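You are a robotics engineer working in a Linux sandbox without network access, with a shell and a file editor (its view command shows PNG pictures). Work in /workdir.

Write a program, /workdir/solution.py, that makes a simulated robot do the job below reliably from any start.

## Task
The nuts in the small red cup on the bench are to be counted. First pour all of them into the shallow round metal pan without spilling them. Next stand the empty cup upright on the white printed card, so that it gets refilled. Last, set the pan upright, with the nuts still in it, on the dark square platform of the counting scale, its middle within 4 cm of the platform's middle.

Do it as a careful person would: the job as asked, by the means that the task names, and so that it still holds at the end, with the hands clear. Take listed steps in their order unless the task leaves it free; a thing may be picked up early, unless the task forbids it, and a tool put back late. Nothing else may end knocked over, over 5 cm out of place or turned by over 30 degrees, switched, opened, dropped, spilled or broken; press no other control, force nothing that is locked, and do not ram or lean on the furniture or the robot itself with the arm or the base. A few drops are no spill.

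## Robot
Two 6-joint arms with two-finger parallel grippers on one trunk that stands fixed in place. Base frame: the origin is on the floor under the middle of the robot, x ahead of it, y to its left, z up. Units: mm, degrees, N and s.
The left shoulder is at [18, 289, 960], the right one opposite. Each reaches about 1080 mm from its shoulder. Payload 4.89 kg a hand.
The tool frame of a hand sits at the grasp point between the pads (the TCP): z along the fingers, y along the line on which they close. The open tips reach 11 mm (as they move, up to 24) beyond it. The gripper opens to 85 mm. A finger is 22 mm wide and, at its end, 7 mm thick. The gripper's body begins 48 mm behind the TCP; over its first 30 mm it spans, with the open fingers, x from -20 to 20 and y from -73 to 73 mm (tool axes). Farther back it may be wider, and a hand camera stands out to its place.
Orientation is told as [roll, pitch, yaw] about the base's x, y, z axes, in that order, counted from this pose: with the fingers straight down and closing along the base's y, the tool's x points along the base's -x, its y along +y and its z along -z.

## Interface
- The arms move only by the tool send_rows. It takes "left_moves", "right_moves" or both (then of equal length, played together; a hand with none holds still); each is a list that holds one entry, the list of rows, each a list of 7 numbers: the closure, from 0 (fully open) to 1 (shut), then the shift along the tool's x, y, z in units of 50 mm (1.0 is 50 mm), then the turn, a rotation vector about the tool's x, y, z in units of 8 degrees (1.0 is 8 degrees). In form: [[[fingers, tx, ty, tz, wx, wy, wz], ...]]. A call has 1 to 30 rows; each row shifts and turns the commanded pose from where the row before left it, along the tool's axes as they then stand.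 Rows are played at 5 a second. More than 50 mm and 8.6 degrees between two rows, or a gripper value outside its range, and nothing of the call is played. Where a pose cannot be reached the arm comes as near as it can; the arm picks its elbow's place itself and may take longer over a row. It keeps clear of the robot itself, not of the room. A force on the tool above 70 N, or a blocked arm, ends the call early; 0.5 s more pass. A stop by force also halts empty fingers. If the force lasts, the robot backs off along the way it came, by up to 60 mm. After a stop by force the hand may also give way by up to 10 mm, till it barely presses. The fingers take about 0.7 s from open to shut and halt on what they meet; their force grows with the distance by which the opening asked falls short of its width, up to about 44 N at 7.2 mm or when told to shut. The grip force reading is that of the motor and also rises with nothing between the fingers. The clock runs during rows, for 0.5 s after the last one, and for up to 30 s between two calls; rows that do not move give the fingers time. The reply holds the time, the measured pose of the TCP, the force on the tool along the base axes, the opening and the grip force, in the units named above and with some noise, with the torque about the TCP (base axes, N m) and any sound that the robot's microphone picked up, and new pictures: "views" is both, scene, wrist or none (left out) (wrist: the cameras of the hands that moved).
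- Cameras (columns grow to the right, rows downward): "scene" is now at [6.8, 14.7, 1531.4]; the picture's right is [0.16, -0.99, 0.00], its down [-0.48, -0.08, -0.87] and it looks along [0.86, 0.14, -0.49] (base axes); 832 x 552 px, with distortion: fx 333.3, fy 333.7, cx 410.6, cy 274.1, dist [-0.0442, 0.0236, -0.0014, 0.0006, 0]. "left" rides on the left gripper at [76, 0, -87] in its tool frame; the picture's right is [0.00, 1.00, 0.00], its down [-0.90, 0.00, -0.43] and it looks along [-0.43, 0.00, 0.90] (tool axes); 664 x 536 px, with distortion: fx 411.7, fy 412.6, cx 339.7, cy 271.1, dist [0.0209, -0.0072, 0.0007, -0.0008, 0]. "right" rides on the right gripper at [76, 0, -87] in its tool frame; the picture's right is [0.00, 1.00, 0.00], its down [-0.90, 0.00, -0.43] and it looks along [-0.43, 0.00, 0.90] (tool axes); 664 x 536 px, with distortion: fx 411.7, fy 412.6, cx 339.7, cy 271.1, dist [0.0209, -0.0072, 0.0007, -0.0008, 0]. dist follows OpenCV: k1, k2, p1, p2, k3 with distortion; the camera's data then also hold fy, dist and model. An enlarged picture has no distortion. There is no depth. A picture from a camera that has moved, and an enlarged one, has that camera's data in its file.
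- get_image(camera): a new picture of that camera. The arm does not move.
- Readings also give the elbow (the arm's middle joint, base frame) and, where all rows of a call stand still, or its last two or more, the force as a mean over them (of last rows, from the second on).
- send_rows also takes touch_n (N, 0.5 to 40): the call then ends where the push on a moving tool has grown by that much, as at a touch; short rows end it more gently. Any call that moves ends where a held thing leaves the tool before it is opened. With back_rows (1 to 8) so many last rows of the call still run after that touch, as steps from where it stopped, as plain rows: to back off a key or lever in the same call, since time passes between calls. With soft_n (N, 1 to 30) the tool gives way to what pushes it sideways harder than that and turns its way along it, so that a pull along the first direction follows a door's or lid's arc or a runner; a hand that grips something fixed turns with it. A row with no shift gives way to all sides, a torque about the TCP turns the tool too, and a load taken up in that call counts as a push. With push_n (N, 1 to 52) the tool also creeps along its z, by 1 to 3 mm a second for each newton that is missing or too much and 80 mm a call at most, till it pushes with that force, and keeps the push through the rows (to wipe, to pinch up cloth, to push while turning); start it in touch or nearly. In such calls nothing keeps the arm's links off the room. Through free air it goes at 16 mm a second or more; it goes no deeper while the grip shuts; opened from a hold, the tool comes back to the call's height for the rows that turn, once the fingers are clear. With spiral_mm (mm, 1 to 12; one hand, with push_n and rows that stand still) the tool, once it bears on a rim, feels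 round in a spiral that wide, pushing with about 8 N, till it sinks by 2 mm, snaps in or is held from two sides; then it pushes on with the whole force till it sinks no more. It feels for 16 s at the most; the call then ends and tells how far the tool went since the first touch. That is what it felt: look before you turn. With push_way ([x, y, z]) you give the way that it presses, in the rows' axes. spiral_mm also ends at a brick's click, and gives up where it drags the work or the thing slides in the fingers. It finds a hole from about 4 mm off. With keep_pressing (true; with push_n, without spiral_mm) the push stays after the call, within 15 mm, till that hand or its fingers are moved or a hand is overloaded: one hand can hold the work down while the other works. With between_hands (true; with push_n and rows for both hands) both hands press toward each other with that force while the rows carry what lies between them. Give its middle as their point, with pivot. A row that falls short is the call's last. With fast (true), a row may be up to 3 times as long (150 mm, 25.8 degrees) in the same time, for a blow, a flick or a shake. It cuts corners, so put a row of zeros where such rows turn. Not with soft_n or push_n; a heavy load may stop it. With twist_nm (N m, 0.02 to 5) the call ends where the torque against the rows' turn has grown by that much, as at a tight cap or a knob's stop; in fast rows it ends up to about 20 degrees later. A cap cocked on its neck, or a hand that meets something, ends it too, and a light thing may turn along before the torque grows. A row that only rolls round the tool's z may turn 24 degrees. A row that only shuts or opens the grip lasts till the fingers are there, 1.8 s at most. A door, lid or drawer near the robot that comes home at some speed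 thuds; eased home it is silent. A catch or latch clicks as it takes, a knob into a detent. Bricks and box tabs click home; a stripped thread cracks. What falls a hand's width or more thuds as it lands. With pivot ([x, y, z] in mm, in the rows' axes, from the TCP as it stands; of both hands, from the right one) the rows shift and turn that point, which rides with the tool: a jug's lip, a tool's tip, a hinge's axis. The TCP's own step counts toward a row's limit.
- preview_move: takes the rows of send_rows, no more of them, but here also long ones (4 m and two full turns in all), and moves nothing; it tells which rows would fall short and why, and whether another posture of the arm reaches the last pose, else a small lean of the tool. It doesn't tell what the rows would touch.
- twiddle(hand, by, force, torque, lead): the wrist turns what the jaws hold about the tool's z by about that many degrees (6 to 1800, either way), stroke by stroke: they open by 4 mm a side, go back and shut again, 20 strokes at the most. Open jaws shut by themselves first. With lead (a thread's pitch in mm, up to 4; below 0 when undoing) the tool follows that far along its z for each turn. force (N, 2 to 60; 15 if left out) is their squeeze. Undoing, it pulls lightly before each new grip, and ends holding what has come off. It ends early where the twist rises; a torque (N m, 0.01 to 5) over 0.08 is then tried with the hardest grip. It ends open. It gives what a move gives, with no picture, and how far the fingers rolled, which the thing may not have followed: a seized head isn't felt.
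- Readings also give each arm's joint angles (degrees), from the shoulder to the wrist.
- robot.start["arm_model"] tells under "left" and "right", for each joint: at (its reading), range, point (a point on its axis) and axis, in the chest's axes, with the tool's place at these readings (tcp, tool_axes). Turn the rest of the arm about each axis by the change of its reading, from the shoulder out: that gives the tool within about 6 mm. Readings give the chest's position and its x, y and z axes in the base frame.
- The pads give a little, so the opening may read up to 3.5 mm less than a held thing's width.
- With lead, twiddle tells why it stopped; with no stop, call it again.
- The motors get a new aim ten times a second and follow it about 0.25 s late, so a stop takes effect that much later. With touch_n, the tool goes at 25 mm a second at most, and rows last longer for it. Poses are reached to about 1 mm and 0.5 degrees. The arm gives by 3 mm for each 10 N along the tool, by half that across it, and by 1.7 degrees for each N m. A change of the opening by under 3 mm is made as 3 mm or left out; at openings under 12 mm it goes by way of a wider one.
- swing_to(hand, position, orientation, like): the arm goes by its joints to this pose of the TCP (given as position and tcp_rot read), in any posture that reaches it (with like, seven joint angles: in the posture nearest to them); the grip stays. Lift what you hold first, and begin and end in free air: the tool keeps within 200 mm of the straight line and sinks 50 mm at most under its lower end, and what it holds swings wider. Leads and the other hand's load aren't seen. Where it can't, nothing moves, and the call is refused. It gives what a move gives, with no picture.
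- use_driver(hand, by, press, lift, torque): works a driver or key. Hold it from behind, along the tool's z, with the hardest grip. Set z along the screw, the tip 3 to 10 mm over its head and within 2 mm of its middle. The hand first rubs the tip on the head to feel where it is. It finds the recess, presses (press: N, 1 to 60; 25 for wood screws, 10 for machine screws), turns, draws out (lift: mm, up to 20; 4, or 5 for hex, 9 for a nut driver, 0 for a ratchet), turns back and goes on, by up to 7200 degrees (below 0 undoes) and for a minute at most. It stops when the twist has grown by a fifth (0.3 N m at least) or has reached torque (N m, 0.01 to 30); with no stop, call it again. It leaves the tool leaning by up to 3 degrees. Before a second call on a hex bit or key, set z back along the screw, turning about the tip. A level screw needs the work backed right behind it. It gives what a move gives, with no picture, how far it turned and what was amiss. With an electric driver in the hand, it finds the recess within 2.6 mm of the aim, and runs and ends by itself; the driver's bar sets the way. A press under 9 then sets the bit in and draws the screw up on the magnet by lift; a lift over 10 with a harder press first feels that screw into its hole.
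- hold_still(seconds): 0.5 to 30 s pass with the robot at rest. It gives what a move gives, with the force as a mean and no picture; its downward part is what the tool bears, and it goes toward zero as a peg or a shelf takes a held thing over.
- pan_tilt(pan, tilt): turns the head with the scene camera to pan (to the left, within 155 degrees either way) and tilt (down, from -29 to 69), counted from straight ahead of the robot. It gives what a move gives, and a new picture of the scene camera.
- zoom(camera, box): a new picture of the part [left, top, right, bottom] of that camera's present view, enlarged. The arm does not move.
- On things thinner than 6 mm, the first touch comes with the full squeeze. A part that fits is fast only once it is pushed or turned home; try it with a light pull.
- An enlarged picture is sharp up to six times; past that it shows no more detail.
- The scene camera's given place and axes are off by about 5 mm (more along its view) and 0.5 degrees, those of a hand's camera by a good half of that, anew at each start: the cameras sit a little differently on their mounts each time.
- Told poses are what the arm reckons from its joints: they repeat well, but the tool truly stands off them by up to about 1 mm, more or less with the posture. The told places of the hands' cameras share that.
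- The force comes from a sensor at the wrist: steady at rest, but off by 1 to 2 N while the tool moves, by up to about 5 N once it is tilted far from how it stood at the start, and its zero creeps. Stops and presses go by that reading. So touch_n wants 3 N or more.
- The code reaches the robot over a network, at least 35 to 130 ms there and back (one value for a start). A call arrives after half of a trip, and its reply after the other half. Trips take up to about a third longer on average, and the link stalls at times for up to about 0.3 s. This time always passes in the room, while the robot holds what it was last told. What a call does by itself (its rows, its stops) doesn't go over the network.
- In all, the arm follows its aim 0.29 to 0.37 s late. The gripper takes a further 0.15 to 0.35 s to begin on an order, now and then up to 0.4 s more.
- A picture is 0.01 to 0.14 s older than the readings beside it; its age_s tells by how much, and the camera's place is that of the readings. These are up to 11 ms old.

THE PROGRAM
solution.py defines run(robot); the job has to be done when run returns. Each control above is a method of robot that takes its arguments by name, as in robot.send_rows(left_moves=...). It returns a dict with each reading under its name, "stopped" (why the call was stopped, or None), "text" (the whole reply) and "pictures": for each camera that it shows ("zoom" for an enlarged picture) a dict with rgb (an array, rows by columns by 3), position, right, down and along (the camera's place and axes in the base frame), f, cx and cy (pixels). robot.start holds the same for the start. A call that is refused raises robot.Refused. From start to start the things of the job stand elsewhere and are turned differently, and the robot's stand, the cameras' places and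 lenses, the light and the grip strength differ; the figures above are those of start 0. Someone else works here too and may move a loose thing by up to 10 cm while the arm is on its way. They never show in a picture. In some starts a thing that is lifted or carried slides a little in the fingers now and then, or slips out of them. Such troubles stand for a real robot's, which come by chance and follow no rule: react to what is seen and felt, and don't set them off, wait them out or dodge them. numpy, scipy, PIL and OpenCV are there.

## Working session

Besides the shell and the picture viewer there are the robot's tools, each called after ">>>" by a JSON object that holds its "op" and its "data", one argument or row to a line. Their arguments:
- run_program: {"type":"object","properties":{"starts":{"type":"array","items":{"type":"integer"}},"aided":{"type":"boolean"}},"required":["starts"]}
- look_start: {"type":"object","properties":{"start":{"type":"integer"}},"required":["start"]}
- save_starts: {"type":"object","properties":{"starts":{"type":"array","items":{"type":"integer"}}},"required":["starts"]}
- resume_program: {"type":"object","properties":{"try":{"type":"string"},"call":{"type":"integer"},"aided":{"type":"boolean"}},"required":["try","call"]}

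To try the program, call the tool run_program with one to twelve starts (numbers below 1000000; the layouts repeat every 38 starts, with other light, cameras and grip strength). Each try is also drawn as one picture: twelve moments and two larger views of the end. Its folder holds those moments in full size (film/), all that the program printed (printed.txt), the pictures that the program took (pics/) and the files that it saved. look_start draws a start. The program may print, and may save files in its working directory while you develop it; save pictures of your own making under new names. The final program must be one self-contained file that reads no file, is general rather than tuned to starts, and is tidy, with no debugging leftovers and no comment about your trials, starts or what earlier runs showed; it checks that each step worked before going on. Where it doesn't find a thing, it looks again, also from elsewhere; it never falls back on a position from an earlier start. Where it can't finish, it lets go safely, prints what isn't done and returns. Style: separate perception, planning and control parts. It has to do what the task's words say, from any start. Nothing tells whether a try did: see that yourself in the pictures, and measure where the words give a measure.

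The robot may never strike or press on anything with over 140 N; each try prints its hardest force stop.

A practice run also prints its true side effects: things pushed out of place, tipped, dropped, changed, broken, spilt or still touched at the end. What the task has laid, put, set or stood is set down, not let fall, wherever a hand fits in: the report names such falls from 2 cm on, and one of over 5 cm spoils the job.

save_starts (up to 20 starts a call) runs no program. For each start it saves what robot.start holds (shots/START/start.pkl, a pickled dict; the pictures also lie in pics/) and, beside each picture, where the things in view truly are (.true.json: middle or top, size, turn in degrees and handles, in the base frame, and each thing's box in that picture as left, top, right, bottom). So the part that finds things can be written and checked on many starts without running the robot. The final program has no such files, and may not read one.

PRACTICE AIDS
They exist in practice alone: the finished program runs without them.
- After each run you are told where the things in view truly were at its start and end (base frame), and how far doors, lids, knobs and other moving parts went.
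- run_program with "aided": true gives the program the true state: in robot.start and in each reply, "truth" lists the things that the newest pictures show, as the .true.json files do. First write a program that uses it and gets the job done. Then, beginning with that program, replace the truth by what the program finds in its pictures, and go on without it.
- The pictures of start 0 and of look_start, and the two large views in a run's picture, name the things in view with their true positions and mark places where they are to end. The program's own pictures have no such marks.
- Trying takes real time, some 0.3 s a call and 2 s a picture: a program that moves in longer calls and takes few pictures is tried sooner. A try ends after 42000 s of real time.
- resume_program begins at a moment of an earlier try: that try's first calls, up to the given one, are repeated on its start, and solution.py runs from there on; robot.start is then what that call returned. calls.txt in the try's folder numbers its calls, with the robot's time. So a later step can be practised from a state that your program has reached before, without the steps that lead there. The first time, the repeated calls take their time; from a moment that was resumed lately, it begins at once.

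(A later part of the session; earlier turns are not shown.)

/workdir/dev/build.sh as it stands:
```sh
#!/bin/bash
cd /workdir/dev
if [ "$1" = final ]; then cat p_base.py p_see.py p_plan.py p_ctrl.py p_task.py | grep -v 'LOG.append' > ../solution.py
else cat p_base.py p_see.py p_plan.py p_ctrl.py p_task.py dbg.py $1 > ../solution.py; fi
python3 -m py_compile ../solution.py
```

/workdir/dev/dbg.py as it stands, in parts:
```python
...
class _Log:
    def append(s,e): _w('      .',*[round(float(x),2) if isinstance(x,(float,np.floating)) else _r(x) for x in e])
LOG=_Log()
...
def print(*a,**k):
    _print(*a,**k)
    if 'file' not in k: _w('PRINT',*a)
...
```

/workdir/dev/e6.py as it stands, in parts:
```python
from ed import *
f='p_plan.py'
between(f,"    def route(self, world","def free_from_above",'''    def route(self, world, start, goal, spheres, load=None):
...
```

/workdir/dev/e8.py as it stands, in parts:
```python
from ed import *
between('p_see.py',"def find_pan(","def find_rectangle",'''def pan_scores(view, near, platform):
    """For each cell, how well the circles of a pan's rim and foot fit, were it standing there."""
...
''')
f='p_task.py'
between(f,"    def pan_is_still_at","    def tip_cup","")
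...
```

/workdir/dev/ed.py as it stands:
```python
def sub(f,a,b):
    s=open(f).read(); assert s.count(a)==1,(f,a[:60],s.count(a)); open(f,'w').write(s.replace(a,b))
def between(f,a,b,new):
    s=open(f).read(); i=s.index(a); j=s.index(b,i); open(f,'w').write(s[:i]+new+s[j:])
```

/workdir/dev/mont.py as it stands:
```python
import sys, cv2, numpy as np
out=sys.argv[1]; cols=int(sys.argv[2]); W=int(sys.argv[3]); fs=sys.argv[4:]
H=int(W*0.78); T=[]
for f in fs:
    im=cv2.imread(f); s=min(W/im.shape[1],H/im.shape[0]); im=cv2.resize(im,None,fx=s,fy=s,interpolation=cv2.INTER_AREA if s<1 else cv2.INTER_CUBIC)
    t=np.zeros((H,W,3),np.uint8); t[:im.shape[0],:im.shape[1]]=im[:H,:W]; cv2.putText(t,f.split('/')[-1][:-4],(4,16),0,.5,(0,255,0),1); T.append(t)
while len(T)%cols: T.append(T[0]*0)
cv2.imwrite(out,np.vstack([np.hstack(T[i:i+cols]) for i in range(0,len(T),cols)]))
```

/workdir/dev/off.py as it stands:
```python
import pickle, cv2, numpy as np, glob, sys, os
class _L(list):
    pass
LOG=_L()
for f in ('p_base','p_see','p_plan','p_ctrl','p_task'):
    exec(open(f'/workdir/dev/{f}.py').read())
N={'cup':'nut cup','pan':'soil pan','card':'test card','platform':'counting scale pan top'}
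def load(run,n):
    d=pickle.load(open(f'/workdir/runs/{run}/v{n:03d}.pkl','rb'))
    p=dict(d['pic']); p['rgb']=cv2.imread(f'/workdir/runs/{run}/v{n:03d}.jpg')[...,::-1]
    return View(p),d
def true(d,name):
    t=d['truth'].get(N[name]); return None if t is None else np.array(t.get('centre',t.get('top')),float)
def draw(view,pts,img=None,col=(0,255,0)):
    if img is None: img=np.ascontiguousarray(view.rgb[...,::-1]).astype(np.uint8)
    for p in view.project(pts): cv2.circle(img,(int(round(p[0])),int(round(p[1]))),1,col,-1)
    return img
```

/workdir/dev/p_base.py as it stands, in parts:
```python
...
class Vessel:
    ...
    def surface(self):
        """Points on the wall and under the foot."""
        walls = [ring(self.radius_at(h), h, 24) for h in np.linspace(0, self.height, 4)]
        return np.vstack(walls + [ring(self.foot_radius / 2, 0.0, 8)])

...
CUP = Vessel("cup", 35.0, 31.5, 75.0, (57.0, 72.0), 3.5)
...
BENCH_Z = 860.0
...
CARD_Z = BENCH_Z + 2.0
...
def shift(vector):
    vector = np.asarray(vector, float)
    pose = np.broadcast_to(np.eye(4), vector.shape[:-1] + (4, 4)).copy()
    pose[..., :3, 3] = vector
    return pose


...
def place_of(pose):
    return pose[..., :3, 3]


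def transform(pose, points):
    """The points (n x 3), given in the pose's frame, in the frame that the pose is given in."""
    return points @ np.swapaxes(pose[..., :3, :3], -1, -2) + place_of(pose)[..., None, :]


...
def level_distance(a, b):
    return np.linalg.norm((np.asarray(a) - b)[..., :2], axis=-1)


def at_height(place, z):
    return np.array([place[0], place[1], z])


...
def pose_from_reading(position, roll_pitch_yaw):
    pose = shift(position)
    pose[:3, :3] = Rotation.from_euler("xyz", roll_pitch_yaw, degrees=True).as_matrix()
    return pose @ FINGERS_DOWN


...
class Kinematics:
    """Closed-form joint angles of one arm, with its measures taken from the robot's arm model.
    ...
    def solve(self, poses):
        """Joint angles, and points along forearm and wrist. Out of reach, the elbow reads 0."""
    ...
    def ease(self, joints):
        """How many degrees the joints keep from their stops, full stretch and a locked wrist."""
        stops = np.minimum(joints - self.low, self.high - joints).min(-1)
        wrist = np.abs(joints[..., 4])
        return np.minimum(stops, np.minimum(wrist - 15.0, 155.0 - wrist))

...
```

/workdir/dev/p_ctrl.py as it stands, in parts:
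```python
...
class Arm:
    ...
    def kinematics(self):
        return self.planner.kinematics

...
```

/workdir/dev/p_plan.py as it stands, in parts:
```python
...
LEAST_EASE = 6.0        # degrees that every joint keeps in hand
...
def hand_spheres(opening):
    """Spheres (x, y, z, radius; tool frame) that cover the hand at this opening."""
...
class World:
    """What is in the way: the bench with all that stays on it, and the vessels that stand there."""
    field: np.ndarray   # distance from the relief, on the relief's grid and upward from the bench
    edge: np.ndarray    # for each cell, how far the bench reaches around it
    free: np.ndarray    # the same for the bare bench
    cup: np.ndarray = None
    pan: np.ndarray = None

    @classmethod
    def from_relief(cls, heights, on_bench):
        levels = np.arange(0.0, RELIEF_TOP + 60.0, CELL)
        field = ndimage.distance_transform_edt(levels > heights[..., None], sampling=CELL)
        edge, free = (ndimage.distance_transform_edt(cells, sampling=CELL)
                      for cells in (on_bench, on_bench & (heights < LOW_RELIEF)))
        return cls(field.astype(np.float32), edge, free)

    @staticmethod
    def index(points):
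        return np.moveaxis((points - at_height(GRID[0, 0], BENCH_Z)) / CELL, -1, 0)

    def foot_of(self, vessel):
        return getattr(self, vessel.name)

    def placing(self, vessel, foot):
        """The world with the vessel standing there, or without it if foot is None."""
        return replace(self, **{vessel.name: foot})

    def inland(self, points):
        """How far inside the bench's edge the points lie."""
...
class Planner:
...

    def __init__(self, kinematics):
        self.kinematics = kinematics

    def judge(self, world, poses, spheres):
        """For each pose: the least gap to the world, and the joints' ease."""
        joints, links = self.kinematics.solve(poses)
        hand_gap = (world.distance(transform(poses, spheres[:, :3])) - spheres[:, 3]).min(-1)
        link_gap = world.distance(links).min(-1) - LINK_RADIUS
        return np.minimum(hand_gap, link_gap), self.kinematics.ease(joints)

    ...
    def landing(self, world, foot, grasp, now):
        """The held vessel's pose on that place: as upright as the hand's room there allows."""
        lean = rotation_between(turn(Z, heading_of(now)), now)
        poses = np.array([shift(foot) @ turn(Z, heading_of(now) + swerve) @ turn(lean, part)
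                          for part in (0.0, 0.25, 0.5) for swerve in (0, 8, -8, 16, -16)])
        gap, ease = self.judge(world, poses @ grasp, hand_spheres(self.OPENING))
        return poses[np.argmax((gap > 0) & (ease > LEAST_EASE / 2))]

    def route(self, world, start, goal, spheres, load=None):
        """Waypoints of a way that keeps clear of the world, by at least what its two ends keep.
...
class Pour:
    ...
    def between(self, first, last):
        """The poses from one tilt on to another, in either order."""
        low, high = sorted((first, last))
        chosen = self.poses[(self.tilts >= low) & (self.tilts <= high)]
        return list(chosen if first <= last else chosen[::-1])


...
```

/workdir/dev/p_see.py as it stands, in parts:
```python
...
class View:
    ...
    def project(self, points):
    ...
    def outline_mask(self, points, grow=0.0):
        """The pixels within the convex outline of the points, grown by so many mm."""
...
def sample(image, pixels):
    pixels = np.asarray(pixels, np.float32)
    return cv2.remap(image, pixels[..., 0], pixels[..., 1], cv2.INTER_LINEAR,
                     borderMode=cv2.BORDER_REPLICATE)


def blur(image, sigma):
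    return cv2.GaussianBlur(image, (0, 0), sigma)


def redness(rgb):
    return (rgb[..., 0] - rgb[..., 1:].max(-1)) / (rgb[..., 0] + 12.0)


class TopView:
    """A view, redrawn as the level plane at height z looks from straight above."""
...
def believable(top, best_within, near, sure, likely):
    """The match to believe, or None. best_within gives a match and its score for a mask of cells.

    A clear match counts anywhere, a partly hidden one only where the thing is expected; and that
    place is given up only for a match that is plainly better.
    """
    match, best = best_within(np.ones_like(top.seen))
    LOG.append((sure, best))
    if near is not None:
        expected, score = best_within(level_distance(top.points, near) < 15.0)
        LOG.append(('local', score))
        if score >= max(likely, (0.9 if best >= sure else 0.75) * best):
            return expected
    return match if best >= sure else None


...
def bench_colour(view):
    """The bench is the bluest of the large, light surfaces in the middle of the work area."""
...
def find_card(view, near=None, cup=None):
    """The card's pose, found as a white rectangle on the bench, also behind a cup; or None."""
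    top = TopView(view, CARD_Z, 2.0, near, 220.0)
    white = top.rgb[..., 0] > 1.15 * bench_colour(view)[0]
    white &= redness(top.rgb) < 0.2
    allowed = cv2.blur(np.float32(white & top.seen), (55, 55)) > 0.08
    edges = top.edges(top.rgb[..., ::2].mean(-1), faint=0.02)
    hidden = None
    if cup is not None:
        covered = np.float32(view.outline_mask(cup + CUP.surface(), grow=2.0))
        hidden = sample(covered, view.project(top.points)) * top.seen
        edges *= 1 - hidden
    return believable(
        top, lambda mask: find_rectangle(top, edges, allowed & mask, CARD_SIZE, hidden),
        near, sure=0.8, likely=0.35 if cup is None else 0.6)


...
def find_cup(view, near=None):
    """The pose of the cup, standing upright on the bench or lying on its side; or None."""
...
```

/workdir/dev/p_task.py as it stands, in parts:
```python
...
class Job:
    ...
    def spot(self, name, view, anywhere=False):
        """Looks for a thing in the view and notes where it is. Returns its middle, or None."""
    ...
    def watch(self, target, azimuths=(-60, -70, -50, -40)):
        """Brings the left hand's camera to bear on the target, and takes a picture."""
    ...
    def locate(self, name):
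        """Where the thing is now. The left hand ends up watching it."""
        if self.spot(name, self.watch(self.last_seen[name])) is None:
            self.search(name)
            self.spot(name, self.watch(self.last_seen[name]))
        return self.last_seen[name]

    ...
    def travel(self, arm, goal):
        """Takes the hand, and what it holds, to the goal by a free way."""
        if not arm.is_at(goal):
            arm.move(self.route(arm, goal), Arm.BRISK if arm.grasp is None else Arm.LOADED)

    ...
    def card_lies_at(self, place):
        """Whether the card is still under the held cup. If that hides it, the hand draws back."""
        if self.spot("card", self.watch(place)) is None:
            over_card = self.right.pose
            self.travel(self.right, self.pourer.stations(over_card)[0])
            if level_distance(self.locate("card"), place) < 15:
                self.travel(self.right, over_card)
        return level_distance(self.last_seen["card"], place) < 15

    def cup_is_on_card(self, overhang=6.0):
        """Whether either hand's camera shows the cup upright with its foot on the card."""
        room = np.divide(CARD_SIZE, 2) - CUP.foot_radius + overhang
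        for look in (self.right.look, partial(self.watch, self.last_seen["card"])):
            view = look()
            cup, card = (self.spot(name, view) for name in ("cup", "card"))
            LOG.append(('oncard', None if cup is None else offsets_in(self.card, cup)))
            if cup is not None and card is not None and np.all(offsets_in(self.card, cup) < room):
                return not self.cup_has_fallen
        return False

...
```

View /workdir/runs/020_start208/film.png

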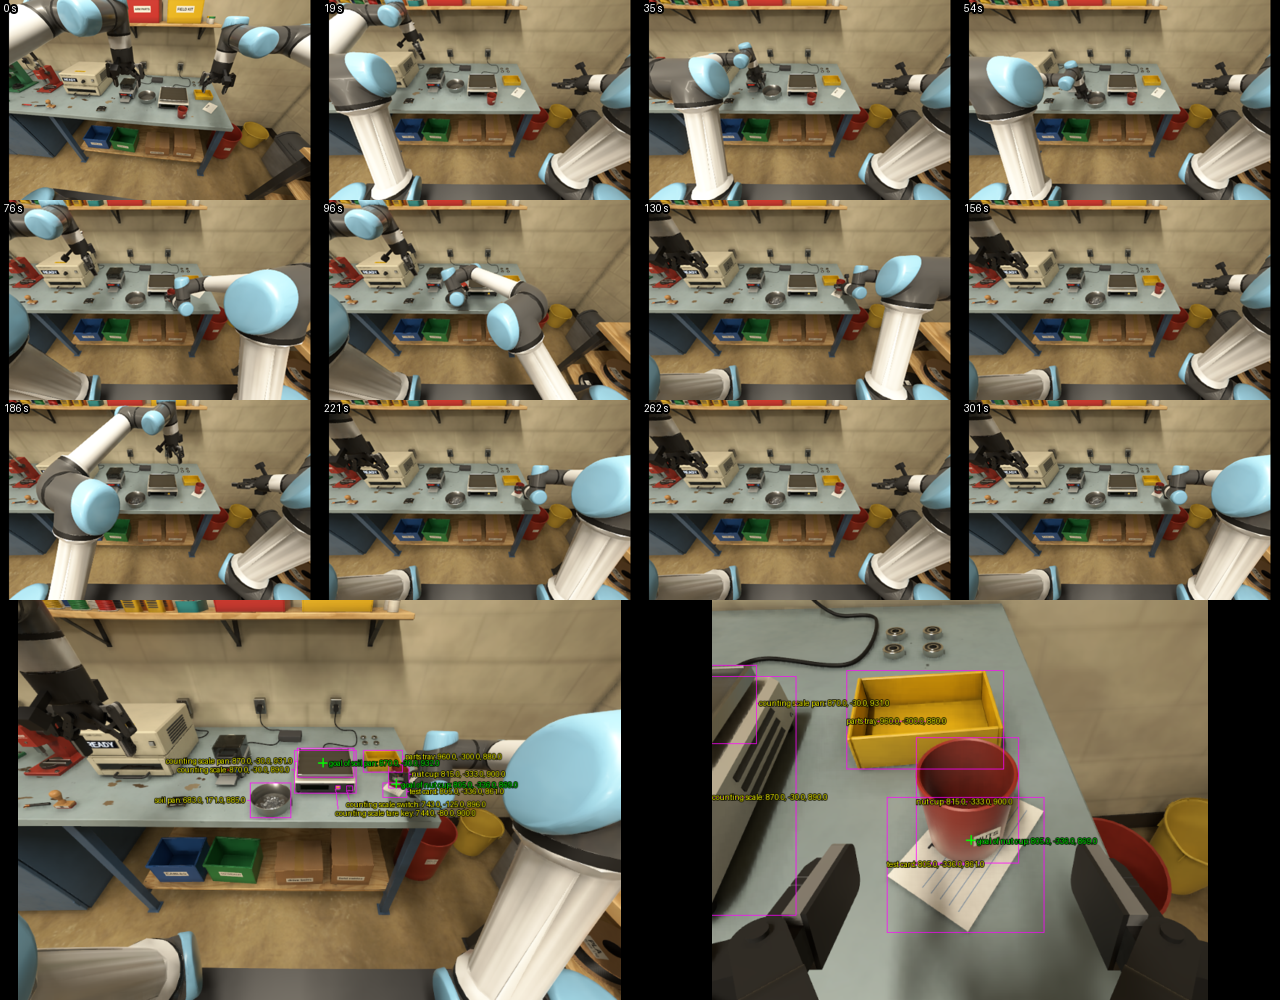

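```bash
cd /workdir; grep -B3 -E "spot card" runs/021_start208/log.txt | head -8; awk '/stand_cup_on_card/{p=1} p' runs/021_start208/log.txt | grep -v -E "floor|\. held" | sed 's/t=None get_image//; s/ < stand_cup_on_card//' | cut -c1-150 | head -64; echo ======; grep -B3 -E "spot card" runs/021_start201/log.txt | head -8;  awk '/stand_cup_on_card/{p=1} p' runs/021_start201/log.txt | grep -v -E "floor|\. held" | sed 's/t=None get_image//; s/ < stand_cup_on_card//' | cut -c1-150 | head -36
```

```text
      . 0.6 0.74
   spot pan [870.2, 191.6, 860.0] err [12.2, -4.4]
      . 0.8 0.97
   spot card [809.1, -342.8, 862.0] err [5.1, -8.8]
--
12 t=None get_image [survey] right
      . 0.8 0.99
      . local 0.99
74 t=115.9 send_rows [travel < carry] right n=30 p=[805.8, -332.3, 934.6] w=66.0 F=[-1.7, -2.4, 7.1]  inhand=[-2.0, -0.0, 4.0] tilt=1
75 t=116.7 send_rows [travel < carry] right n=1 p=[805.6, -332.1, 934.5] w=66.0 F=[-1.6, -2.7, 7.1]  inhand=[-2.0, 0.0, 4.0] tilt=1
76 t=120.6 send_rows [travel < watch < card_lies_at] left n=12 p=[672.5, -89.2, 1214.7] w=84.7 F=[0.1, -1.4, -0.5] 
77  [watch < card_lies_at] left
      . 0.8 0.83
      . local 0.6
   spot card [972.9, -311.3, 862.0] err [168.9, 22.7]
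78 t=125.6 send_rows [travel < rest] left n=15 p=[430.3, 428.7, 1248.2] w=84.7 F=[0.0, -0.1, -0.6] 
PRINT Trying to stand the cup on the card: the hand has no room to stand the cup on the card.
79  [see_in_hand < put_back < free_hands] right
   inhand [-4.3, 0.2, 40.2] tilt 0.2 err [2.5, -0.5, 0.5] true tilt 1
80  [see_in_hand < set_down < put_back < free_hands] right
   inhand [-4.2, 0.3, 40.1] tilt 0.3 err [2.5, -0.6, 0.6] true tilt 1
81 t=126.9 send_rows [set_down < put_back < free_hands] right n=1 p=[806.2, -331.8, 934.3] w=66.0 F=[-1.9, -3.1, 7.0]  inhand=[-2.0, -1.0, 3.0] tilt=1
82 t=132.0 send_rows [set_down < put_back < free_hands] right n=30 p=[807.1, -331.9, 903.5] w=66.0 F=[-1.6, -2.8, 8.4] stopped in row 23 (right hand):
83  [see_in_hand < set_down < put_back < free_hands] right
   inhand [-4.6, -0.2, 39.7] tilt 0.6 err [2.6, -0.3, 1.4] true tilt 1
84 t=133.6 send_rows [let_go < set_down < put_back < free_hands] right n=1 p=[807.1, -331.9, 903.6] w=85.3 F=[-1.5, -2.9, 7.6] 
85 t=137.0 send_rows [let_go < set_down < put_back < free_hands] right n=14 p=[707.9, -340.3, 985.8] w=85.3 F=[-1.2, -3.0, 7.2] 
86 t=138.9 send_rows [travel < rest] right n=6 p=[556.2, -441.3, 1132.5] w=85.3 F=[-0.2, -2.8, 5.6] 
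87 t=142.7 send_rows [travel < watch < locate] left n=15 p=[673.1, -91.3, 1212.7] w=84.7 F=[0.4, -0.6, -1.3] 
88  [watch < locate] left
      . cup 0.73 0.95
   spot cup [813.5, -337.0, 860.0] err [4.5, -6.0]
89 t=144.2 send_rows [travel < watch < locate] left n=4 p=[778.1, 26.5, 1222.9] w=84.7 F=[-0.2, -1.3, -0.7] 
90  [watch < locate] left
      . 0.8 0.74
      . local 0.74
   spot card [974.1, -310.8, 862.0] err [170.1, 23.2]
91  [cup_is_on_card] right
      . cup 0.72 0.89
   spot cup [815.0, -329.5, 860.0] err [6.0, 1.5]
      . 0.8 0.7
      . local -0.0
   spot card None 
      . oncard [10.3, 159.9]
92  [watch < cup_is_on_card] left
      . cup 0.72 0.87
   spot cup [812.5, -341.7, 860.0] err [3.5, -10.7]
      . 0.8 0.71
      . local 0.71
   spot card [973.5, -311.4, 862.0] err [169.5, 22.6]
      . oncard [21.9, 162.4]
93 t=150.1 send_rows [travel < rest] left n=14 p=[428.2, 429.5, 1248.1] w=84.7 F=[-0.2, -0.2, 0.1] 
94 t=150.9 send_rows [take_cup] right n=1 p=[556.1, -441.3, 1133.0] w=85.3 F=[-0.5, -2.5, 6.0] 
95 t=153.0 send_rows [travel < approach < take_cup] right n=7 p=[707.7, -331.6, 980.7] w=85.3 F=[-2.7, -3.7, 7.8] 
96  [approach < take_cup] right
      . cup 0.75 0.81
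   spot cup [812.5, -331.6, 860.0] err [3.5, -0.6]
97 t=157.2 send_rows [approach < take_cup] right n=9 p=[767.2, -328.6, 919.3] w=85.3 F=[-2.3, -3.2, 7.9] 
98  [approach < take_cup] right
      . cup 0.83 0.85
   spot cup [811.7, -331.7, 860.0] err [2.7, -0.7]
99 t=159.7 send_rows [take_cup] right n=5 p=[807.3, -330.5, 899.5] w=85.3 F=[-2.1, -3.1, 8.0] 
100  [take_cup] right
101 t=161.7 send_rows [take_cup] right n=1 p=[807.2, -330.5, 899.7] w=66.6 F=[-2.2, -3.1, 8.2]  inhand=[1.0, 0.0, 2.0] tilt=0
102  [see_in_hand < lift < take_cup] right
   inhand [-4.8, 0.2, 36.2] tilt 1.0 err [3.0, -0.2, 1.1] true tilt 0
103 t=163.4 send_rows [lift < take_cup] right n=4 p=[806.8, -330.5, 933.9] w=66.6 F=[-2.1, -2.9, 7.5]  inhand=[1.0, 0.0, 2.0] tilt=0
104  [see_in_hand < check_grasp < lift < take_cup] right
   inhand [-4.7, 0.1, 40.4] tilt 0.9 err [2.5, -0.0, -2.9] true tilt 0
PRINT Trying to stand the cup on the card: the hand has no room to stand the cup on the card.
105  [see_in_hand < put_back < free_hands] right
   inhand [-4.7, 0.1, 40.3] tilt 0.8 err [2.5, -0.0, -2.9] true tilt 0
======
      . 0.6 0.81
   spot pan [666.5, 267.1, 860.0] err [0.5, -0.9]
      . 0.8 0.97
   spot card [799.2, -283.5, 862.0] err [7.2, -5.5]
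--
12 t=None get_image [survey] right
      . 0.8 0.98
      . local 0.98
54 t=81.9 send_rows [travel < carry] right n=30 p=[740.2, -243.0, 936.9] w=67.2 F=[-0.5, 0.5, 1.4]  inhand=[-3.0, -0.0, 1.0] tilt=1
55 t=83.3 send_rows [travel < carry] right n=4 p=[793.7, -274.7, 936.2] w=67.2 F=[-0.8, 1.0, 1.1]  inhand=[-2.0, 0.0, 0.0] tilt=1
56 t=87.8 send_rows [travel < watch < card_lies_at] left n=15 p=[670.3, -123.9, 1196.6] w=85.0 F=[-0.9, -0.1, 0.0] 
57  [watch < card_lies_at] left
      . 0.8 0.91
      . local 0.27
   spot card [968.7, -300.0, 862.0] err [176.7, -22.0]
58 t=92.9 send_rows [travel < rest] left n=16 p=[429.0, 429.9, 1248.0] w=85.0 F=[-1.1, -0.3, 0.2] 
PRINT Trying to stand the cup on the card: the hand has no room to stand the cup on the card.
59  [see_in_hand < put_back < free_hands] right
   inhand [-5.8, 3.4, 40.1] tilt 0.4 err [6.9, -2.7, -0.3] true tilt 1
60  [see_in_hand < set_down < put_back < free_hands] right
   inhand [-5.8, 3.4, 40.1] tilt 0.5 err [6.9, -2.7, -0.3] true tilt 1
61 t=94.2 send_rows [set_down < put_back < free_hands] right n=1 p=[793.8, -274.3, 934.1] w=67.2 F=[-0.7, 0.8, 1.5]  inhand=[-2.0, -0.0, 0.0] tilt=1
62 t=99.4 send_rows [set_down < put_back < free_hands] right n=30 p=[794.6, -274.2, 902.3] w=67.2 F=[-0.9, 0.5, 1.7] stopped in row 23 (right hand): t
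63  [see_in_hand < set_down < put_back < free_hands] right
   inhand [-5.7, 3.5, 39.9] tilt 1.2 err [6.8, -2.7, 0.0] true tilt 0
64 t=100.9 send_rows [let_go < set_down < put_back < free_hands] right n=1 p=[794.6, -274.1, 902.3] w=84.7 F=[-0.8, 0.3, 1.5] 
65 t=104.3 send_rows [let_go < set_down < put_back < free_hands] right n=14 p=[697.0, -291.9, 985.4] w=84.7 F=[-0.7, 1.0, 1.3] 
66 t=106.4 send_rows [travel < rest] right n=7 p=[556.8, -441.2, 1133.8] w=84.7 F=[-0.2, 0.8, 2.0] 
67 t=111.1 send_rows [travel < watch < locate] left n=16 p=[672.3, -123.1, 1194.6] w=85.0 F=[-0.6, -0.5, -0.5] 
68  [watch < locate] left
      . cup 0.79 0.92
   spot cup [797.5, -275.2, 860.0] err [3.5, -1.2]
69 t=113.7 send_rows [travel < watch < locate] left n=5 p=[773.8, 33.9, 1222.6] w=85.0 F=[-1.6, 0.3, -0.8] 
70  [watch < locate] left
      . 0.8 0.87
      . local 0.73
   spot card [793.7, -274.9, 862.0] err [0.7, 3.1]
71  [cup_is_on_card] right
      . cup 0.75 0.9
   spot cup [805.2, -270.6, 860.0] err [11.2, 3.4]
      . 0.8 0.89
      . local 0.89
   spot card [800.5, -275.7, 862.0] err [7.5, 2.3]
      . oncard [4.4, 5.4]
```

```bash
cd /workdir; python3 dev/mont.py /tmp/m.png 3 500 runs/021_start208/v077.jpg runs/021_start208/v090.jpg runs/021_start201/v057.jpg; cat > dev/cc.py <<'E'
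exec(open('/workdir/dev/off.py').read())
import re
def calls(run,what):
    n=None; out=[]
    for l in open(f'/workdir/runs/{run}/log.txt'):
        m=re.match(r'(\d+) t=',l)
        if m: n=int(m.group(1))
        if l.startswith('   spot '+what) and os.path.exists(f'/workdir/runs/{run}/v{n:03d}.pkl'): out.append(n)
    return out
if __name__=='__main__':
  rows=[]
  for r in sorted(glob.glob('/workdir/runs/0[12]*')):
    run=os.path.basename(r)
    if run<'012' or not os.path.exists(r+'/log.txt'): continue
    for n in calls(run,'card')[:2]:
        v,d=load(run,n); c=true(d,'card')
        if c is None: continue
        top=TopView(v,CARD_Z,2.0,c,26.0)
        if not top.seen.all(): continue
        card=np.percentile(top.rgb.reshape(-1,3),75,axis=0); b=bench_colour(v)
        rows.append([*(card/b),card.min()/b.min(),card[::2].mean()/b[::2].mean()])
  rows=np.array(rows); print(len(rows)); print(np.percentile(rows,[0,5,50,100],axis=0).round(2))
  v,d=load('021_start208',77); top=TopView(v,CARD_Z,2.0,np.array([972,-311,862]),20.0); print(np.median(top.rgb.reshape(-1,3),axis=0)/bench_colour(v))
E
python3 dev/cc.py
```

```text
100
[[0.32 0.16 0.1  0.1  0.28]
 [0.48 0.31 0.28 0.28 0.39]
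 [1.53 1.46 1.46 1.47 1.51]
 [1.89 1.81 1.8  1.8  1.82]]
[1.5230124  1.1033419  0.17260627]
```

View /tmp/m.png

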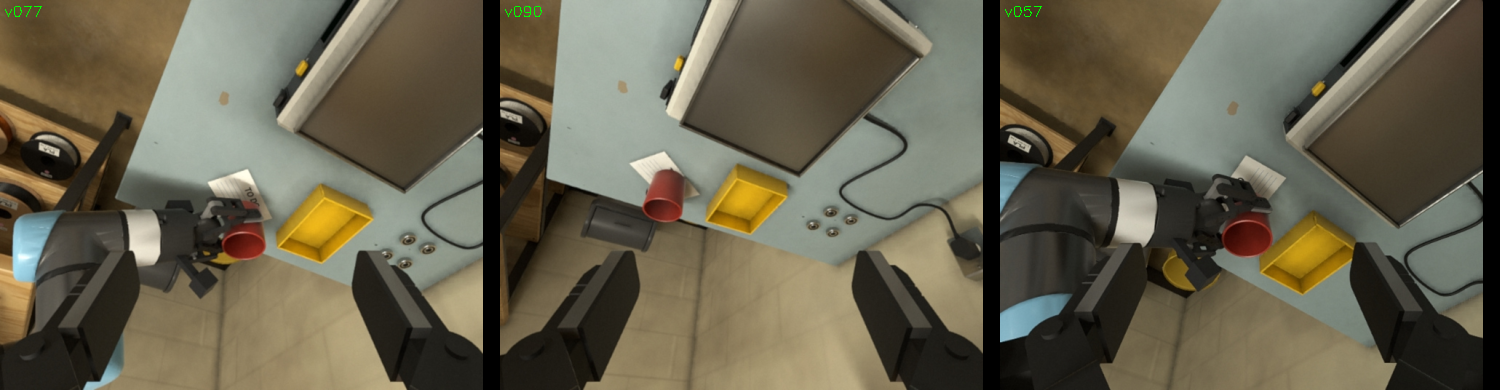

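```bash
cd /workdir/dev; cat > cc2.py <<'E'
exec(open('/workdir/dev/cc.py').read().split("if __name__")[0])
from multiprocessing import Pool
cv2.setNumThreads(1)
def do(run):
    out=[]
    for n in calls(run,'card')[:8]:
        v,d=load(run,n); c=true(d,'card')
        if c is None: continue
        near=None if d['cam']=='zoom' else at_height(c,CARD_Z)+np.random.default_rng(n).uniform(-5,5,3)*[1,1,0]
        held=d['grasp']['right'] is not None
        cup=None if held or 'survey' in d['where'] else at_height(true(d,'cup'),BENCH_Z)
        if cup is not None:
            p=find_cup(v,cup); cup=cup if p is None else place_of(p)
        LOG.clear(); p=find_card(v,near,cup)
        L=[round(float(e[1]),2) for e in LOG]
        q=find_card(v,None,cup) if near is not None and v.size[0]<700 else p
        out.append((run,n,d['cam'],'held' if held else 'cup' if cup is not None else 'free',L,None if p is None else round(float(level_distance(place_of(p),c))),None if q is None else round(float(level_distance(place_of(q),c)))))
    return out
runs=[os.path.basename(r) for r in sorted(glob.glob('/workdir/runs/0[12]*')) if os.path.basename(r)>='012' and os.path.exists(r+'/log.txt') and os.path.basename(r)[:3]!='019']
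with Pool(2) as P: R=[x for o in P.map(do,runs) for x in o]
pickle.dump(R,open(sys.argv[1],'wb'))
for kind in('free','held','cup'):
    S=[r for r in R if r[3]==kind]
    print(kind,len(S),'none',sum(r[5] is None for r in S),'wrong',[(r[0],r[1],r[4],r[5]) for r in S if r[5] is not None and r[5]>(35 if r[2]=='zoom' else 13)],'wrong anywhere',[(r[0],r[1],r[6]) for r in S if r[6] is not None and r[6]>35])
    print('   last score pct',np.percentile([r[4][-1] for r in S],[0,5,25,50,100]))
E
time python3 cc2.py /tmp/old.pkl
```

```text
free 49 none 0 wrong [] wrong anywhere []
   last score pct [0.9   0.928 0.98  0.98  0.99 ]
held 65 none 15 wrong [('015_start112', 76, [0.81, 0.57], 180), ('021_start201', 57, [0.91, 0.27], 178), ('021_start208', 77, [0.81, 0.58], 172)] wrong anywhere [('012_start22', 53, 226), ('012_start36', 100, 191), ('013_start37', 56, 208), ('014_start59', 68, 252), ('015_start103', 55, 250), ('015_start112', 76, 181), ('021_start201', 57, 178), ('021_start208', 77, 172)]
   last score pct [0.    0.054 0.46  0.55  0.98 ]
cup 128 none 0 wrong [] wrong anywhere [('018_start24', 161, 310)]
   last score pct [0.75 0.79 0.86 0.9  0.99]
real	3m42.332s
user	6m27.722s
sys	0m2.280s
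```

```bash
cd /workdir/dev; python3 - <<'E'
from ed import *
sub('p_see.py','''    white = top.rgb[..., 0] > 1.15 * bench_colour(view)[0]
    white &= redness(top.rgb) < 0.2
    allowed = cv2.blur(np.float32(white & top.seen), (55, 55)) > 0.08
    edges = top.edges(top.rgb[..., ::2].mean(-1), faint=0.02)
''','''    whiteness = (top.rgb * (128 / bench_colour(view))).min(-1)
    allowed = cv2.blur(np.float32((whiteness > 140) & top.seen), (55, 55)) > 0.08
    edges = top.edges(whiteness, faint=0.02)
''')
E
time python3 cc2.py /tmp/new.pkl
```

```text
free 49 none 0 wrong [] wrong anywhere []
   last score pct [0.89  0.922 0.98  0.98  0.98 ]
held 65 none 17 wrong [('015_start103', 55, [0.52, 0.45], 16)] wrong anywhere []
   last score pct [0.   0.   0.43 0.55 0.98]
cup 128 none 0 wrong [] wrong anywhere [('021_start204', 64, 44)]
   last score pct [0.65 0.72 0.83 0.88 0.99]
real	4m4.407s
user	7m5.317s
sys	0m2.620s
```

```bash
cd /workdir; python3 - <<'E'
import pickle
R=pickle.load(open('/tmp/new.pkl','rb')); O={(r[0],r[1]):r for r in pickle.load(open('/tmp/old.pkl','rb'))}
for r in sorted([r for r in R if r[3]=='cup'],key=lambda r:r[4][-1])[:10]: print(r,O[r[:2]][4])
E
paste <(sed -n 56,95p runs/020_start204/calls.txt) <(sed -n 56,95p runs/021_start204/calls.txt); awk '/set_pan_on_scale/{p=1} p' runs/021_start204/log.txt | grep -E "^[0-9]+ t" | sed 's/t=None get_image//; s/ < set_pan_on_scale//' | cut -c1-170; python3 - <<'E'
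import json,glob
for f in sorted(glob.glob('/workdir/runs/020_start204/pics/0[6-9]*.json')):
    d=json.load(open(f)); print(f[-16:],d.get('position'))
E
```

```text
('021_start208', 90, 'left', 'cup', [0.65, 0.65], 7, None) [0.75, 0.75]
('021_start208', 92, 'left', 'cup', [0.65, 0.65], 7, None) [0.76, 0.76]
('021_start208', 116, 'left', 'cup', [0.66, 0.66], 7, None) [0.75, 0.75]
('021_start208', 118, 'left', 'cup', [0.67, 0.67], 7, None) [0.76, 0.76]
('013_start33', 88, 'right', 'cup', [0.71, 0.71], 4, None) [0.79, 0.79]
('013_start33', 61, 'right', 'cup', [0.79, 0.72], 4, None) [0.79, 0.79]
('015_start78', 77, 'right', 'cup', [0.72, 0.72], 4, None) [0.82, 0.82]
('015_start78', 103, 'right', 'cup', [0.72, 0.72], 4, None) [0.82, 0.82]
('013_start28', 86, 'right', 'cup', [0.75, 0.75], 7, None) [0.79, 0.79]
('015_start81', 89, 'right', 'cup', [0.77, 0.77], 8, None) [0.85, 0.85]
56 87.7 s send_rows	56 84.4 s send_rows
57 87.8 s get_image	57 84.5 s get_image
58 88.3 s get_image	58 84.9 s get_image
59 89.3 s send_rows	59 86.0 s send_rows
60 94.6 s send_rows	60 91.4 s send_rows
61 94.6 s get_image	61 91.5 s get_image
62 96.1 s send_rows	62 92.9 s send_rows
63 99.6 s send_rows	63 96.4 s send_rows
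64 99.7 s get_image	64 96.5 s get_image
65 102.2 s send_rows	65 98.9 s send_rows
66 106.6 s send_rows	66 102.4 s send_rows
67 106.7 s get_image	67 102.5 s get_image
68 109.8 s send_rows	68 104.9 s send_rows
69 109.9 s get_image	69 104.9 s get_image
70 112.8 s send_rows	70 107.0 s send_rows
71 116.7 s send_rows	71 110.9 s send_rows
72 116.8 s get_image	72 111.0 s get_image
73 118.2 s send_rows	73 112.4 s send_rows
74 120.9 s send_rows	74 115.1 s send_rows
75 122.2 s send_rows	75 116.6 s send_rows
76 122.3 s get_image	76 116.7 s get_image
77 124.5 s send_rows	77 118.8 s send_rows
78 124.6 s get_image	78 118.8 s get_image
79 127.1 s send_rows	79 121.2 s send_rows
80 127.2 s get_image	80 121.2 s get_image
81 132.4 s send_rows	81 126.8 s send_rows
82 132.5 s get_image	82 126.9 s get_image
83 135.1 s send_rows	83 128.5 s send_rows
84 140.1 s send_rows	84 133.4 s send_rows
85 140.1 s get_image	85 133.5 s get_image
86 143.0 s send_rows	86 135.7 s send_rows
87 145.3 s send_rows	87 138.0 s send_rows
88 149.5 s send_rows	88 142.1 s send_rows
89 151.0 s send_rows	89 143.6 s send_rows
90 151.1 s get_image	90 143.7 s get_image
91 151.3 s get_image	91 143.9 s get_image
92 151.4 s get_image	92 144.0 s get_image
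93 155.1 s send_rows	93 147.6 s send_rows
65 t=98.9 send_rows [travel < rest] right n=5 p=[555.9, -441.6, 1133.2] w=85.2 F=[-1.7, -1.1, -0.7] 
66 t=102.4 send_rows [travel < watch < locate] left n=14 p=[637.7, 423.3, 1194.8] w=85.2 F=[0.2, -0.7, 0.8] 
67  [watch < locate] left
68 t=104.9 send_rows [travel < watch < locate] left n=7 p=[781.5, 212.9, 1285.0] w=85.2 F=[-0.4, -0.2, 0.3] 
69  [watch < locate] left
70 t=107.0 send_rows [take_from_above < transfer] left n=1 p=[781.4, 212.9, 1285.0] w=30.4 F=[0.1, -0.8, 0.3] 
71 t=110.9 send_rows [travel < approach < take_from_above < transfer] left n=16 p=[674.8, 303.6, 969.4] w=30.4 F=[0.6, 0.1, 0.9] 
72  [approach < take_from_above < transfer] left
73 t=112.4 send_rows [take_from_above < transfer] left n=3 p=[675.3, 298.6, 945.2] w=30.4 F=[0.4, -0.2, 0.8] 
74 t=115.1 send_rows [take_from_above < transfer] left n=10 p=[679.8, 294.3, 895.8] w=30.4 F=[0.5, -1.0, 0.3] 
75 t=116.6 send_rows [take_from_above < transfer] left n=1 p=[679.7, 294.4, 896.1] w=4.0 F=[-0.3, -0.2, 0.5]  inhand=[3.0, -68.0, 22.0] tilt=0
76  [see_in_hand < lift < take_from_above < transfer] left
77 t=118.8 send_rows [lift < take_from_above < transfer] left n=4 p=[680.1, 294.6, 929.6] w=4.0 F=[0.4, -0.5, -2.9]  inhand=[4.0, -68.0, 23.0] tilt=1
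78  [see_in_hand < check_grasp < lift < take_from_above < transfer] left
79 t=121.2 send_rows [carry < transfer] left n=4 p=[715.7, 240.4, 934.6] w=4.0 F=[0.5, -0.4, -2.5]  inhand=[3.0, -67.0, 22.0] tilt=1
80  [see_in_hand < check_grasp < carry < transfer] left
81 t=126.8 send_rows [travel < carry < transfer] left n=19 p=[864.7, 19.8, 997.6] w=4.0 F=[0.7, -0.8, -2.2]  inhand=[3.0, -67.0, 23.0] tilt=1
82  [see_in_hand < set_down < transfer] left
83 t=128.5 send_rows [set_down < transfer] left n=1 p=[865.7, 19.1, 998.4] w=4.0 F=[0.7, -0.3, -3.1]  inhand=[3.0, -68.0, 23.0] tilt=1
84 t=133.4 send_rows [set_down < transfer] left n=30 p=[865.3, 19.1, 967.8] w=4.0 F=[0.0, -0.4, 0.0] stopped in row 22 (left hand): the force on the tool changed by as mu
85  [see_in_hand < set_down < transfer] left
86 t=135.7 send_rows [let_go < set_down < transfer] left n=1 p=[865.4, 19.1, 967.0] w=30.0 F=[0.0, -0.3, 1.1] 
87 t=138.0 send_rows [let_go < set_down < transfer] left n=8 p=[856.1, 27.4, 1041.7] w=30.0 F=[0.6, -0.2, 0.4] 
88 t=142.1 send_rows [travel < watch < locate] left n=17 p=[782.4, 212.4, 1286.7] w=30.0 F=[-0.4, -0.1, 0.1] 
89 t=143.6 send_rows [watch < locate] left n=1 p=[782.3, 212.2, 1286.9] w=85.2 F=[0.4, -0.9, 0.3] 
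90  [watch < locate] left
91  [set_pan_on_scale] left
92  [cup_is_on_card < finish] right
93 t=147.6 send_rows [travel < rest < finish] left n=11 p=[430.4, 430.7, 1251.3] w=85.2 F=[0.5, -0.6, 1.0] 
s/062_right.json [734.0, 163.9, 1087.9]
cs/063_left.json [598.2, 505.5, 1266.9]
cs/069_left.json [536.7, -35.0, 1279.4]
s/070_right.json [678.0, -369.7, 1042.0]
s/074_right.json [676.7, -368.8, 1010.2]
s/078_right.json [578.5, -386.3, 1093.3]
cs/082_left.json [588.7, 502.5, 1266.6]
cs/084_left.json [733.6, 298.0, 1347.0]
cs/088_left.json [614.0, 254.0, 1056.2]
cs/093_left.json [621.0, 243.2, 981.8]
cs/095_left.json [620.7, 243.3, 1015.5]
cs/097_left.json [658.2, 188.9, 1016.5]
```

```bash
cd /workdir; python3 - <<'E'
import json,glob
for r in('020','021'):
  for f in sorted(glob.glob(f'/workdir/runs/{r}_start204/pics/*left.json'))[-11:]:
    d=json.load(open(f)); print(r,f[-14:],d.get('position'),d.get('along'))
E
tail -3 runs/020_start204/calls.txt; cat runs/020_start204/printed.txt
```

```text
020 /069_left.json [536.7, -35.0, 1279.4] [0.3338, -0.5779, -0.7447]
020 /082_left.json [588.7, 502.5, 1266.6] [0.2949, -0.5038, -0.812]
020 /084_left.json [733.6, 298.0, 1347.0] [0.3368, -0.5721, -0.7479]
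020 /088_left.json [614.0, 254.0, 1056.2] [0.3856, 0.2351, -0.8923]
020 /093_left.json [621.0, 243.2, 981.8] [0.3874, 0.2397, -0.8902]
020 /095_left.json [620.7, 243.3, 1015.5] [0.3858, 0.2388, -0.8912]
020 /097_left.json [658.2, 188.9, 1016.5] [0.3857, 0.2394, -0.891]
020 /100_left.json [812.0, -34.8, 1081.2] [0.3739, 0.2497, -0.8932]
020 /104_left.json [820.0, -34.1, 1059.3] [0.3261, 0.2608, -0.9087]
020 /110_left.json [733.7, 298.8, 1349.0] [0.3375, -0.5717, -0.7478]
020 /111_left.json [733.7, 298.8, 1349.0] [0.3375, -0.5716, -0.7478]
021 /068_left.json [536.0, -36.6, 1278.0] [0.333, -0.5721, -0.7496]
021 /082_left.json [593.0, 501.3, 1266.7] [0.2921, -0.5046, -0.8125]
021 /084_left.json [733.3, 296.6, 1347.6] [0.3324, -0.5722, -0.7496]
021 /088_left.json [615.1, 253.6, 1055.3] [0.3924, 0.2367, -0.8888]
021 /092_left.json [621.1, 243.9, 982.5] [0.3822, 0.2399, -0.8924]
021 /095_left.json [621.7, 243.6, 1016.0] [0.3773, 0.2432, -0.8936]
021 /097_left.json [657.8, 189.3, 1021.5] [0.376, 0.2435, -0.894]
021 /100_left.json [807.4, -31.0, 1084.9] [0.3784, 0.2325, -0.896]
021 /103_left.json [808.6, -32.7, 1054.6] [0.3748, 0.245, -0.8941]
021 /110_left.json [733.0, 295.7, 1349.4] [0.3384, -0.5716, -0.7475]
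021 /111_left.json [733.0, 295.7, 1349.4] [0.3384, -0.5716, -0.7475]
91 151.3 s get_image
92 151.4 s get_image
93 155.1 s send_rows
Trying to set the pan on the scale: the left hand did not get where it was sent.
Done: the nuts are in the pan, the cup is on the card, the pan is on the scale.
```

```bash
cd /workdir; cat > /tmp/k.py <<'E'
exec(open('/workdir/dev/off.py').read())
import json
st=pickle.load(open('/workdir/shots/14/start.pkl','rb')); K=Kinematics(st,'left',False)
def cam(d):
    c=shift(d['position']); c[:3,:3]=np.transpose([d['right'],d['down'],d['along']]); return c
mount=np.linalg.inv(pose_from_reading(st['left_position'],st['left_tcp_rot']))@cam(st['pictures']['left'])
for f in('020_start204/pics/100','020_start204/pics/104','021_start204/pics/103','020_start204/pics/110'):
    t=cam(json.load(open(f'/workdir/runs/{f}_left.json')))@np.linalg.inv(mount)
    print(f,place_of(t).round(),[round(float(K.ease(K.solve(t@shift(-b*Z))[0])),1) for b in(0,25,50,75)])
E
python3 /tmp/k.py
```

```text
020_start204/pics/100 [868.  17. 994.] [25.0, 22.4, 18.8, 13.7]
020_start204/pics/104 [871.  19. 970.] [19.6, 15.6, 9.2, -2.0]
021_start204/pics/103 [865.  18. 968.] [30.0, 28.0, 25.5, 22.2]
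020_start204/pics/110 [ 783.  216. 1286.] [18.6, -0.8, -2.0, -2.0]
```

```bash
cd /workdir; cat > /tmp/k.py <<'E'
exec(open('/workdir/dev/off.py').read())
ims=[]
for run,n in(('021_start208',90),('013_start33',88),('015_start78',77)):
    v,d=load(run,n); c=true(d,'card'); cup=place_of(find_cup(v,at_height(true(d,'cup'),BENCH_Z)))
    top=TopView(v,CARD_Z,2.0,c,110.0); w=(top.rgb*(128/bench_colour(v))).min(-1)
    hid=sample(np.float32(v.outline_mask(cup+CUP.surface(),grow=2.0)),v.project(top.points))
    e=np.abs(top.edges(w,0.02))*(1-hid); e0=np.abs(top.edges(top.rgb[...,::2].mean(-1),0.02))*(1-hid)
    g=lambda a:np.dstack([a]*3)
    ims.append(np.hstack([top.rgb[...,::-1],g(w),g(e*255),g(e0*255)])); print(bench_colour(v))
cv2.imwrite('/tmp/m.png',cv2.resize(np.clip(np.vstack(ims),0,255).astype(np.uint8),None,fx=2.5,fy=2.5))
E
python3 /tmp/k.py
```

```text
[150.95253 160.08087 148.27092]
[145.95454 153.79681 139.50958]
[115.936676 117.44952  103.02567 ]
```

View /tmp/m.png

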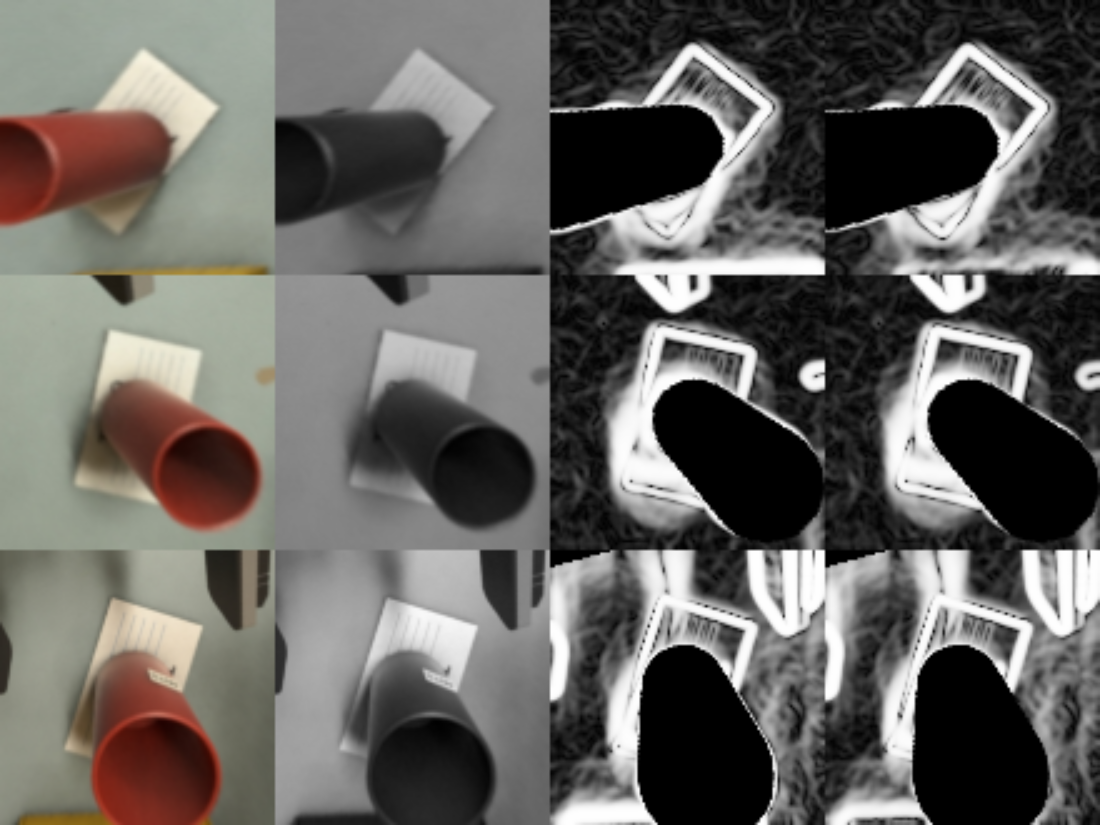

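```bash
cd /workdir/dev; python3 - <<'E'
from ed import *
sub('p_see.py','''    whiteness = (top.rgb * (128 / bench_colour(view))).min(-1)
    allowed = cv2.blur(np.float32((whiteness > 140) & top.seen), (55, 55)) > 0.08
    edges = top.edges(whiteness, faint=0.02)
''','''    against_bench = top.rgb / bench_colour(view)
    white = (against_bench.min(-1) > 1.1) & top.seen
    coloured = against_bench.min(-1) < 0.4 * against_bench.max(-1)
    allowed = cv2.blur(np.float32(white), (55, 55)) > 0.08
    edges = top.edges(top.rgb[..., ::2].mean(-1), faint=0.02) * ~ndimage.binary_dilation(coloured)
''')
sub('p_see.py','''    A clear match counts anywhere, a partly hidden one only where the thing is expected; and that
    place is given up only for a match that is plainly better.
    """
    match, best = best_within(np.ones_like(top.seen))
    LOG.append((sure, best))
    if near is not None:
        expected, score = best_within(level_distance(top.points, near) < 15.0)
        LOG.append(('local', score))
        if score >= max(likely, (0.9 if best >= sure else 0.75) * best):
            return expected
    return match if best >= sure else None
''','''    A clear match counts as far off as a thing may have been moved, a partly hidden one only where
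    the thing is expected; and that place is given up only for a match that is plainly better.
    """
    away = np.zeros(top.seen.shape) if near is None else level_distance(top.points, near)
    match, best = best_within(away < 140.0)
    LOG.append((sure, best))
    if near is not None:
        expected, score = best_within(away < 15.0)
        LOG.append(('local', score))
        if score >= max(likely, (0.9 if best >= sure else 0.75) * best):
            return expected
    return match if best >= sure else None
''')
sub('p_plan.py','''        gap, ease = self.judge(world, poses @ grasp, hand_spheres(self.OPENING))
        return poses[np.argmax((gap > 0) & (ease > LEAST_EASE / 2))]
''','''        gap, ease = self.judge(world, poses @ grasp, hand_spheres(self.OPENING))
        leaving = self.kinematics.ease(self.kinematics.solve(self.stations(poses @ grasp)[0])[0])
        return poses[np.argmax(((gap > 0) & (ease > LEAST_EASE / 2)) * (1 + (leaving > 0)))]
''')
sub('p_plan.py','''    def __init__(self, kinematics):
        self.kinematics = kinematics

''','''    def __init__(self, kinematics):
        self.kinematics = kinematics

    def stations(self, tool):
        """Where the hand stops on its way in to that grasping pose, which is the last of them."""
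        raise NotImplementedError

''')
sub('p_plan.py','''    @staticmethod
    def stations(tool):
        """Where the hand stops on its way in to a side grasp: above the cup's height, just short of
        the cup, and around it."""
''','''    def stations(self, tool):
        """Above the cup's height, just short of the cup, and around it."""
''')
sub('p_plan.py','''    @classmethod
    def stations(cls, tool):
        """Where the hand stops on its way in: over the vessel, and at the grasp."""
        return [tool @ shift(-cls.BACK_OFF * Z), tool]
''','''    def stations(self, tool):
        """Over the vessel, and at the grasp."""
        return [tool @ shift(-self.BACK_OFF * Z), tool]
''')
between('p_task.py','''        if self.spot("card", self.watch(place)) is None:''','''    def cup_is_on_card''','''        hidden = self.spot("card", self.watch(place)) is None
        over_card = self.right.pose
        if hidden:
            self.travel(self.right, self.pourer.stations(over_card)[0])
            self.locate("card")
        if level_distance(self.last_seen["card"], place) > 18:
            return False
        self.travel(self.right, over_card)
        return True

''')
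E
time python3 cc2.py /tmp/new2.pkl
```

```text
free 49 none 0 wrong [] wrong anywhere []
   last score pct [0.9   0.928 0.98  0.98  0.99 ]
held 65 none 17 wrong [('015_start103', 55, [0.53, 0.44], 16), ('016_start24', 99, [0.51, 0.41], 14)] wrong anywhere [('014_start59', 68, 252)]
   last score pct [0.   0.   0.43 0.52 0.98]
cup 128 none 0 wrong [] wrong anywhere []
   last score pct [0.75  0.79  0.86  0.895 0.99 ]
real	4m19.071s
user	7m35.066s
sys	0m2.954s
```

```bash
cd /workdir; cat > /tmp/k.py <<'E'
exec(open('/workdir/dev/off.py').read())
v,d=load('014_start59',68); p=find_card(v,None,None); print(place_of(p),LOG)
img=draw(v,transform(p,np.array([[x,y,0] for x in np.linspace(-63,63,12) for y in(-38,38)]+[[x,y,0] for y in np.linspace(-38,38,8) for x in(-63,63)])))
cv2.imwrite('/tmp/m.png',img)
E
python3 /tmp/k.py; dev/build.sh
```

```text
[ 597.63642091 -514.66677326  862.        ] [(0.8, 0.8003775477409363)]
```

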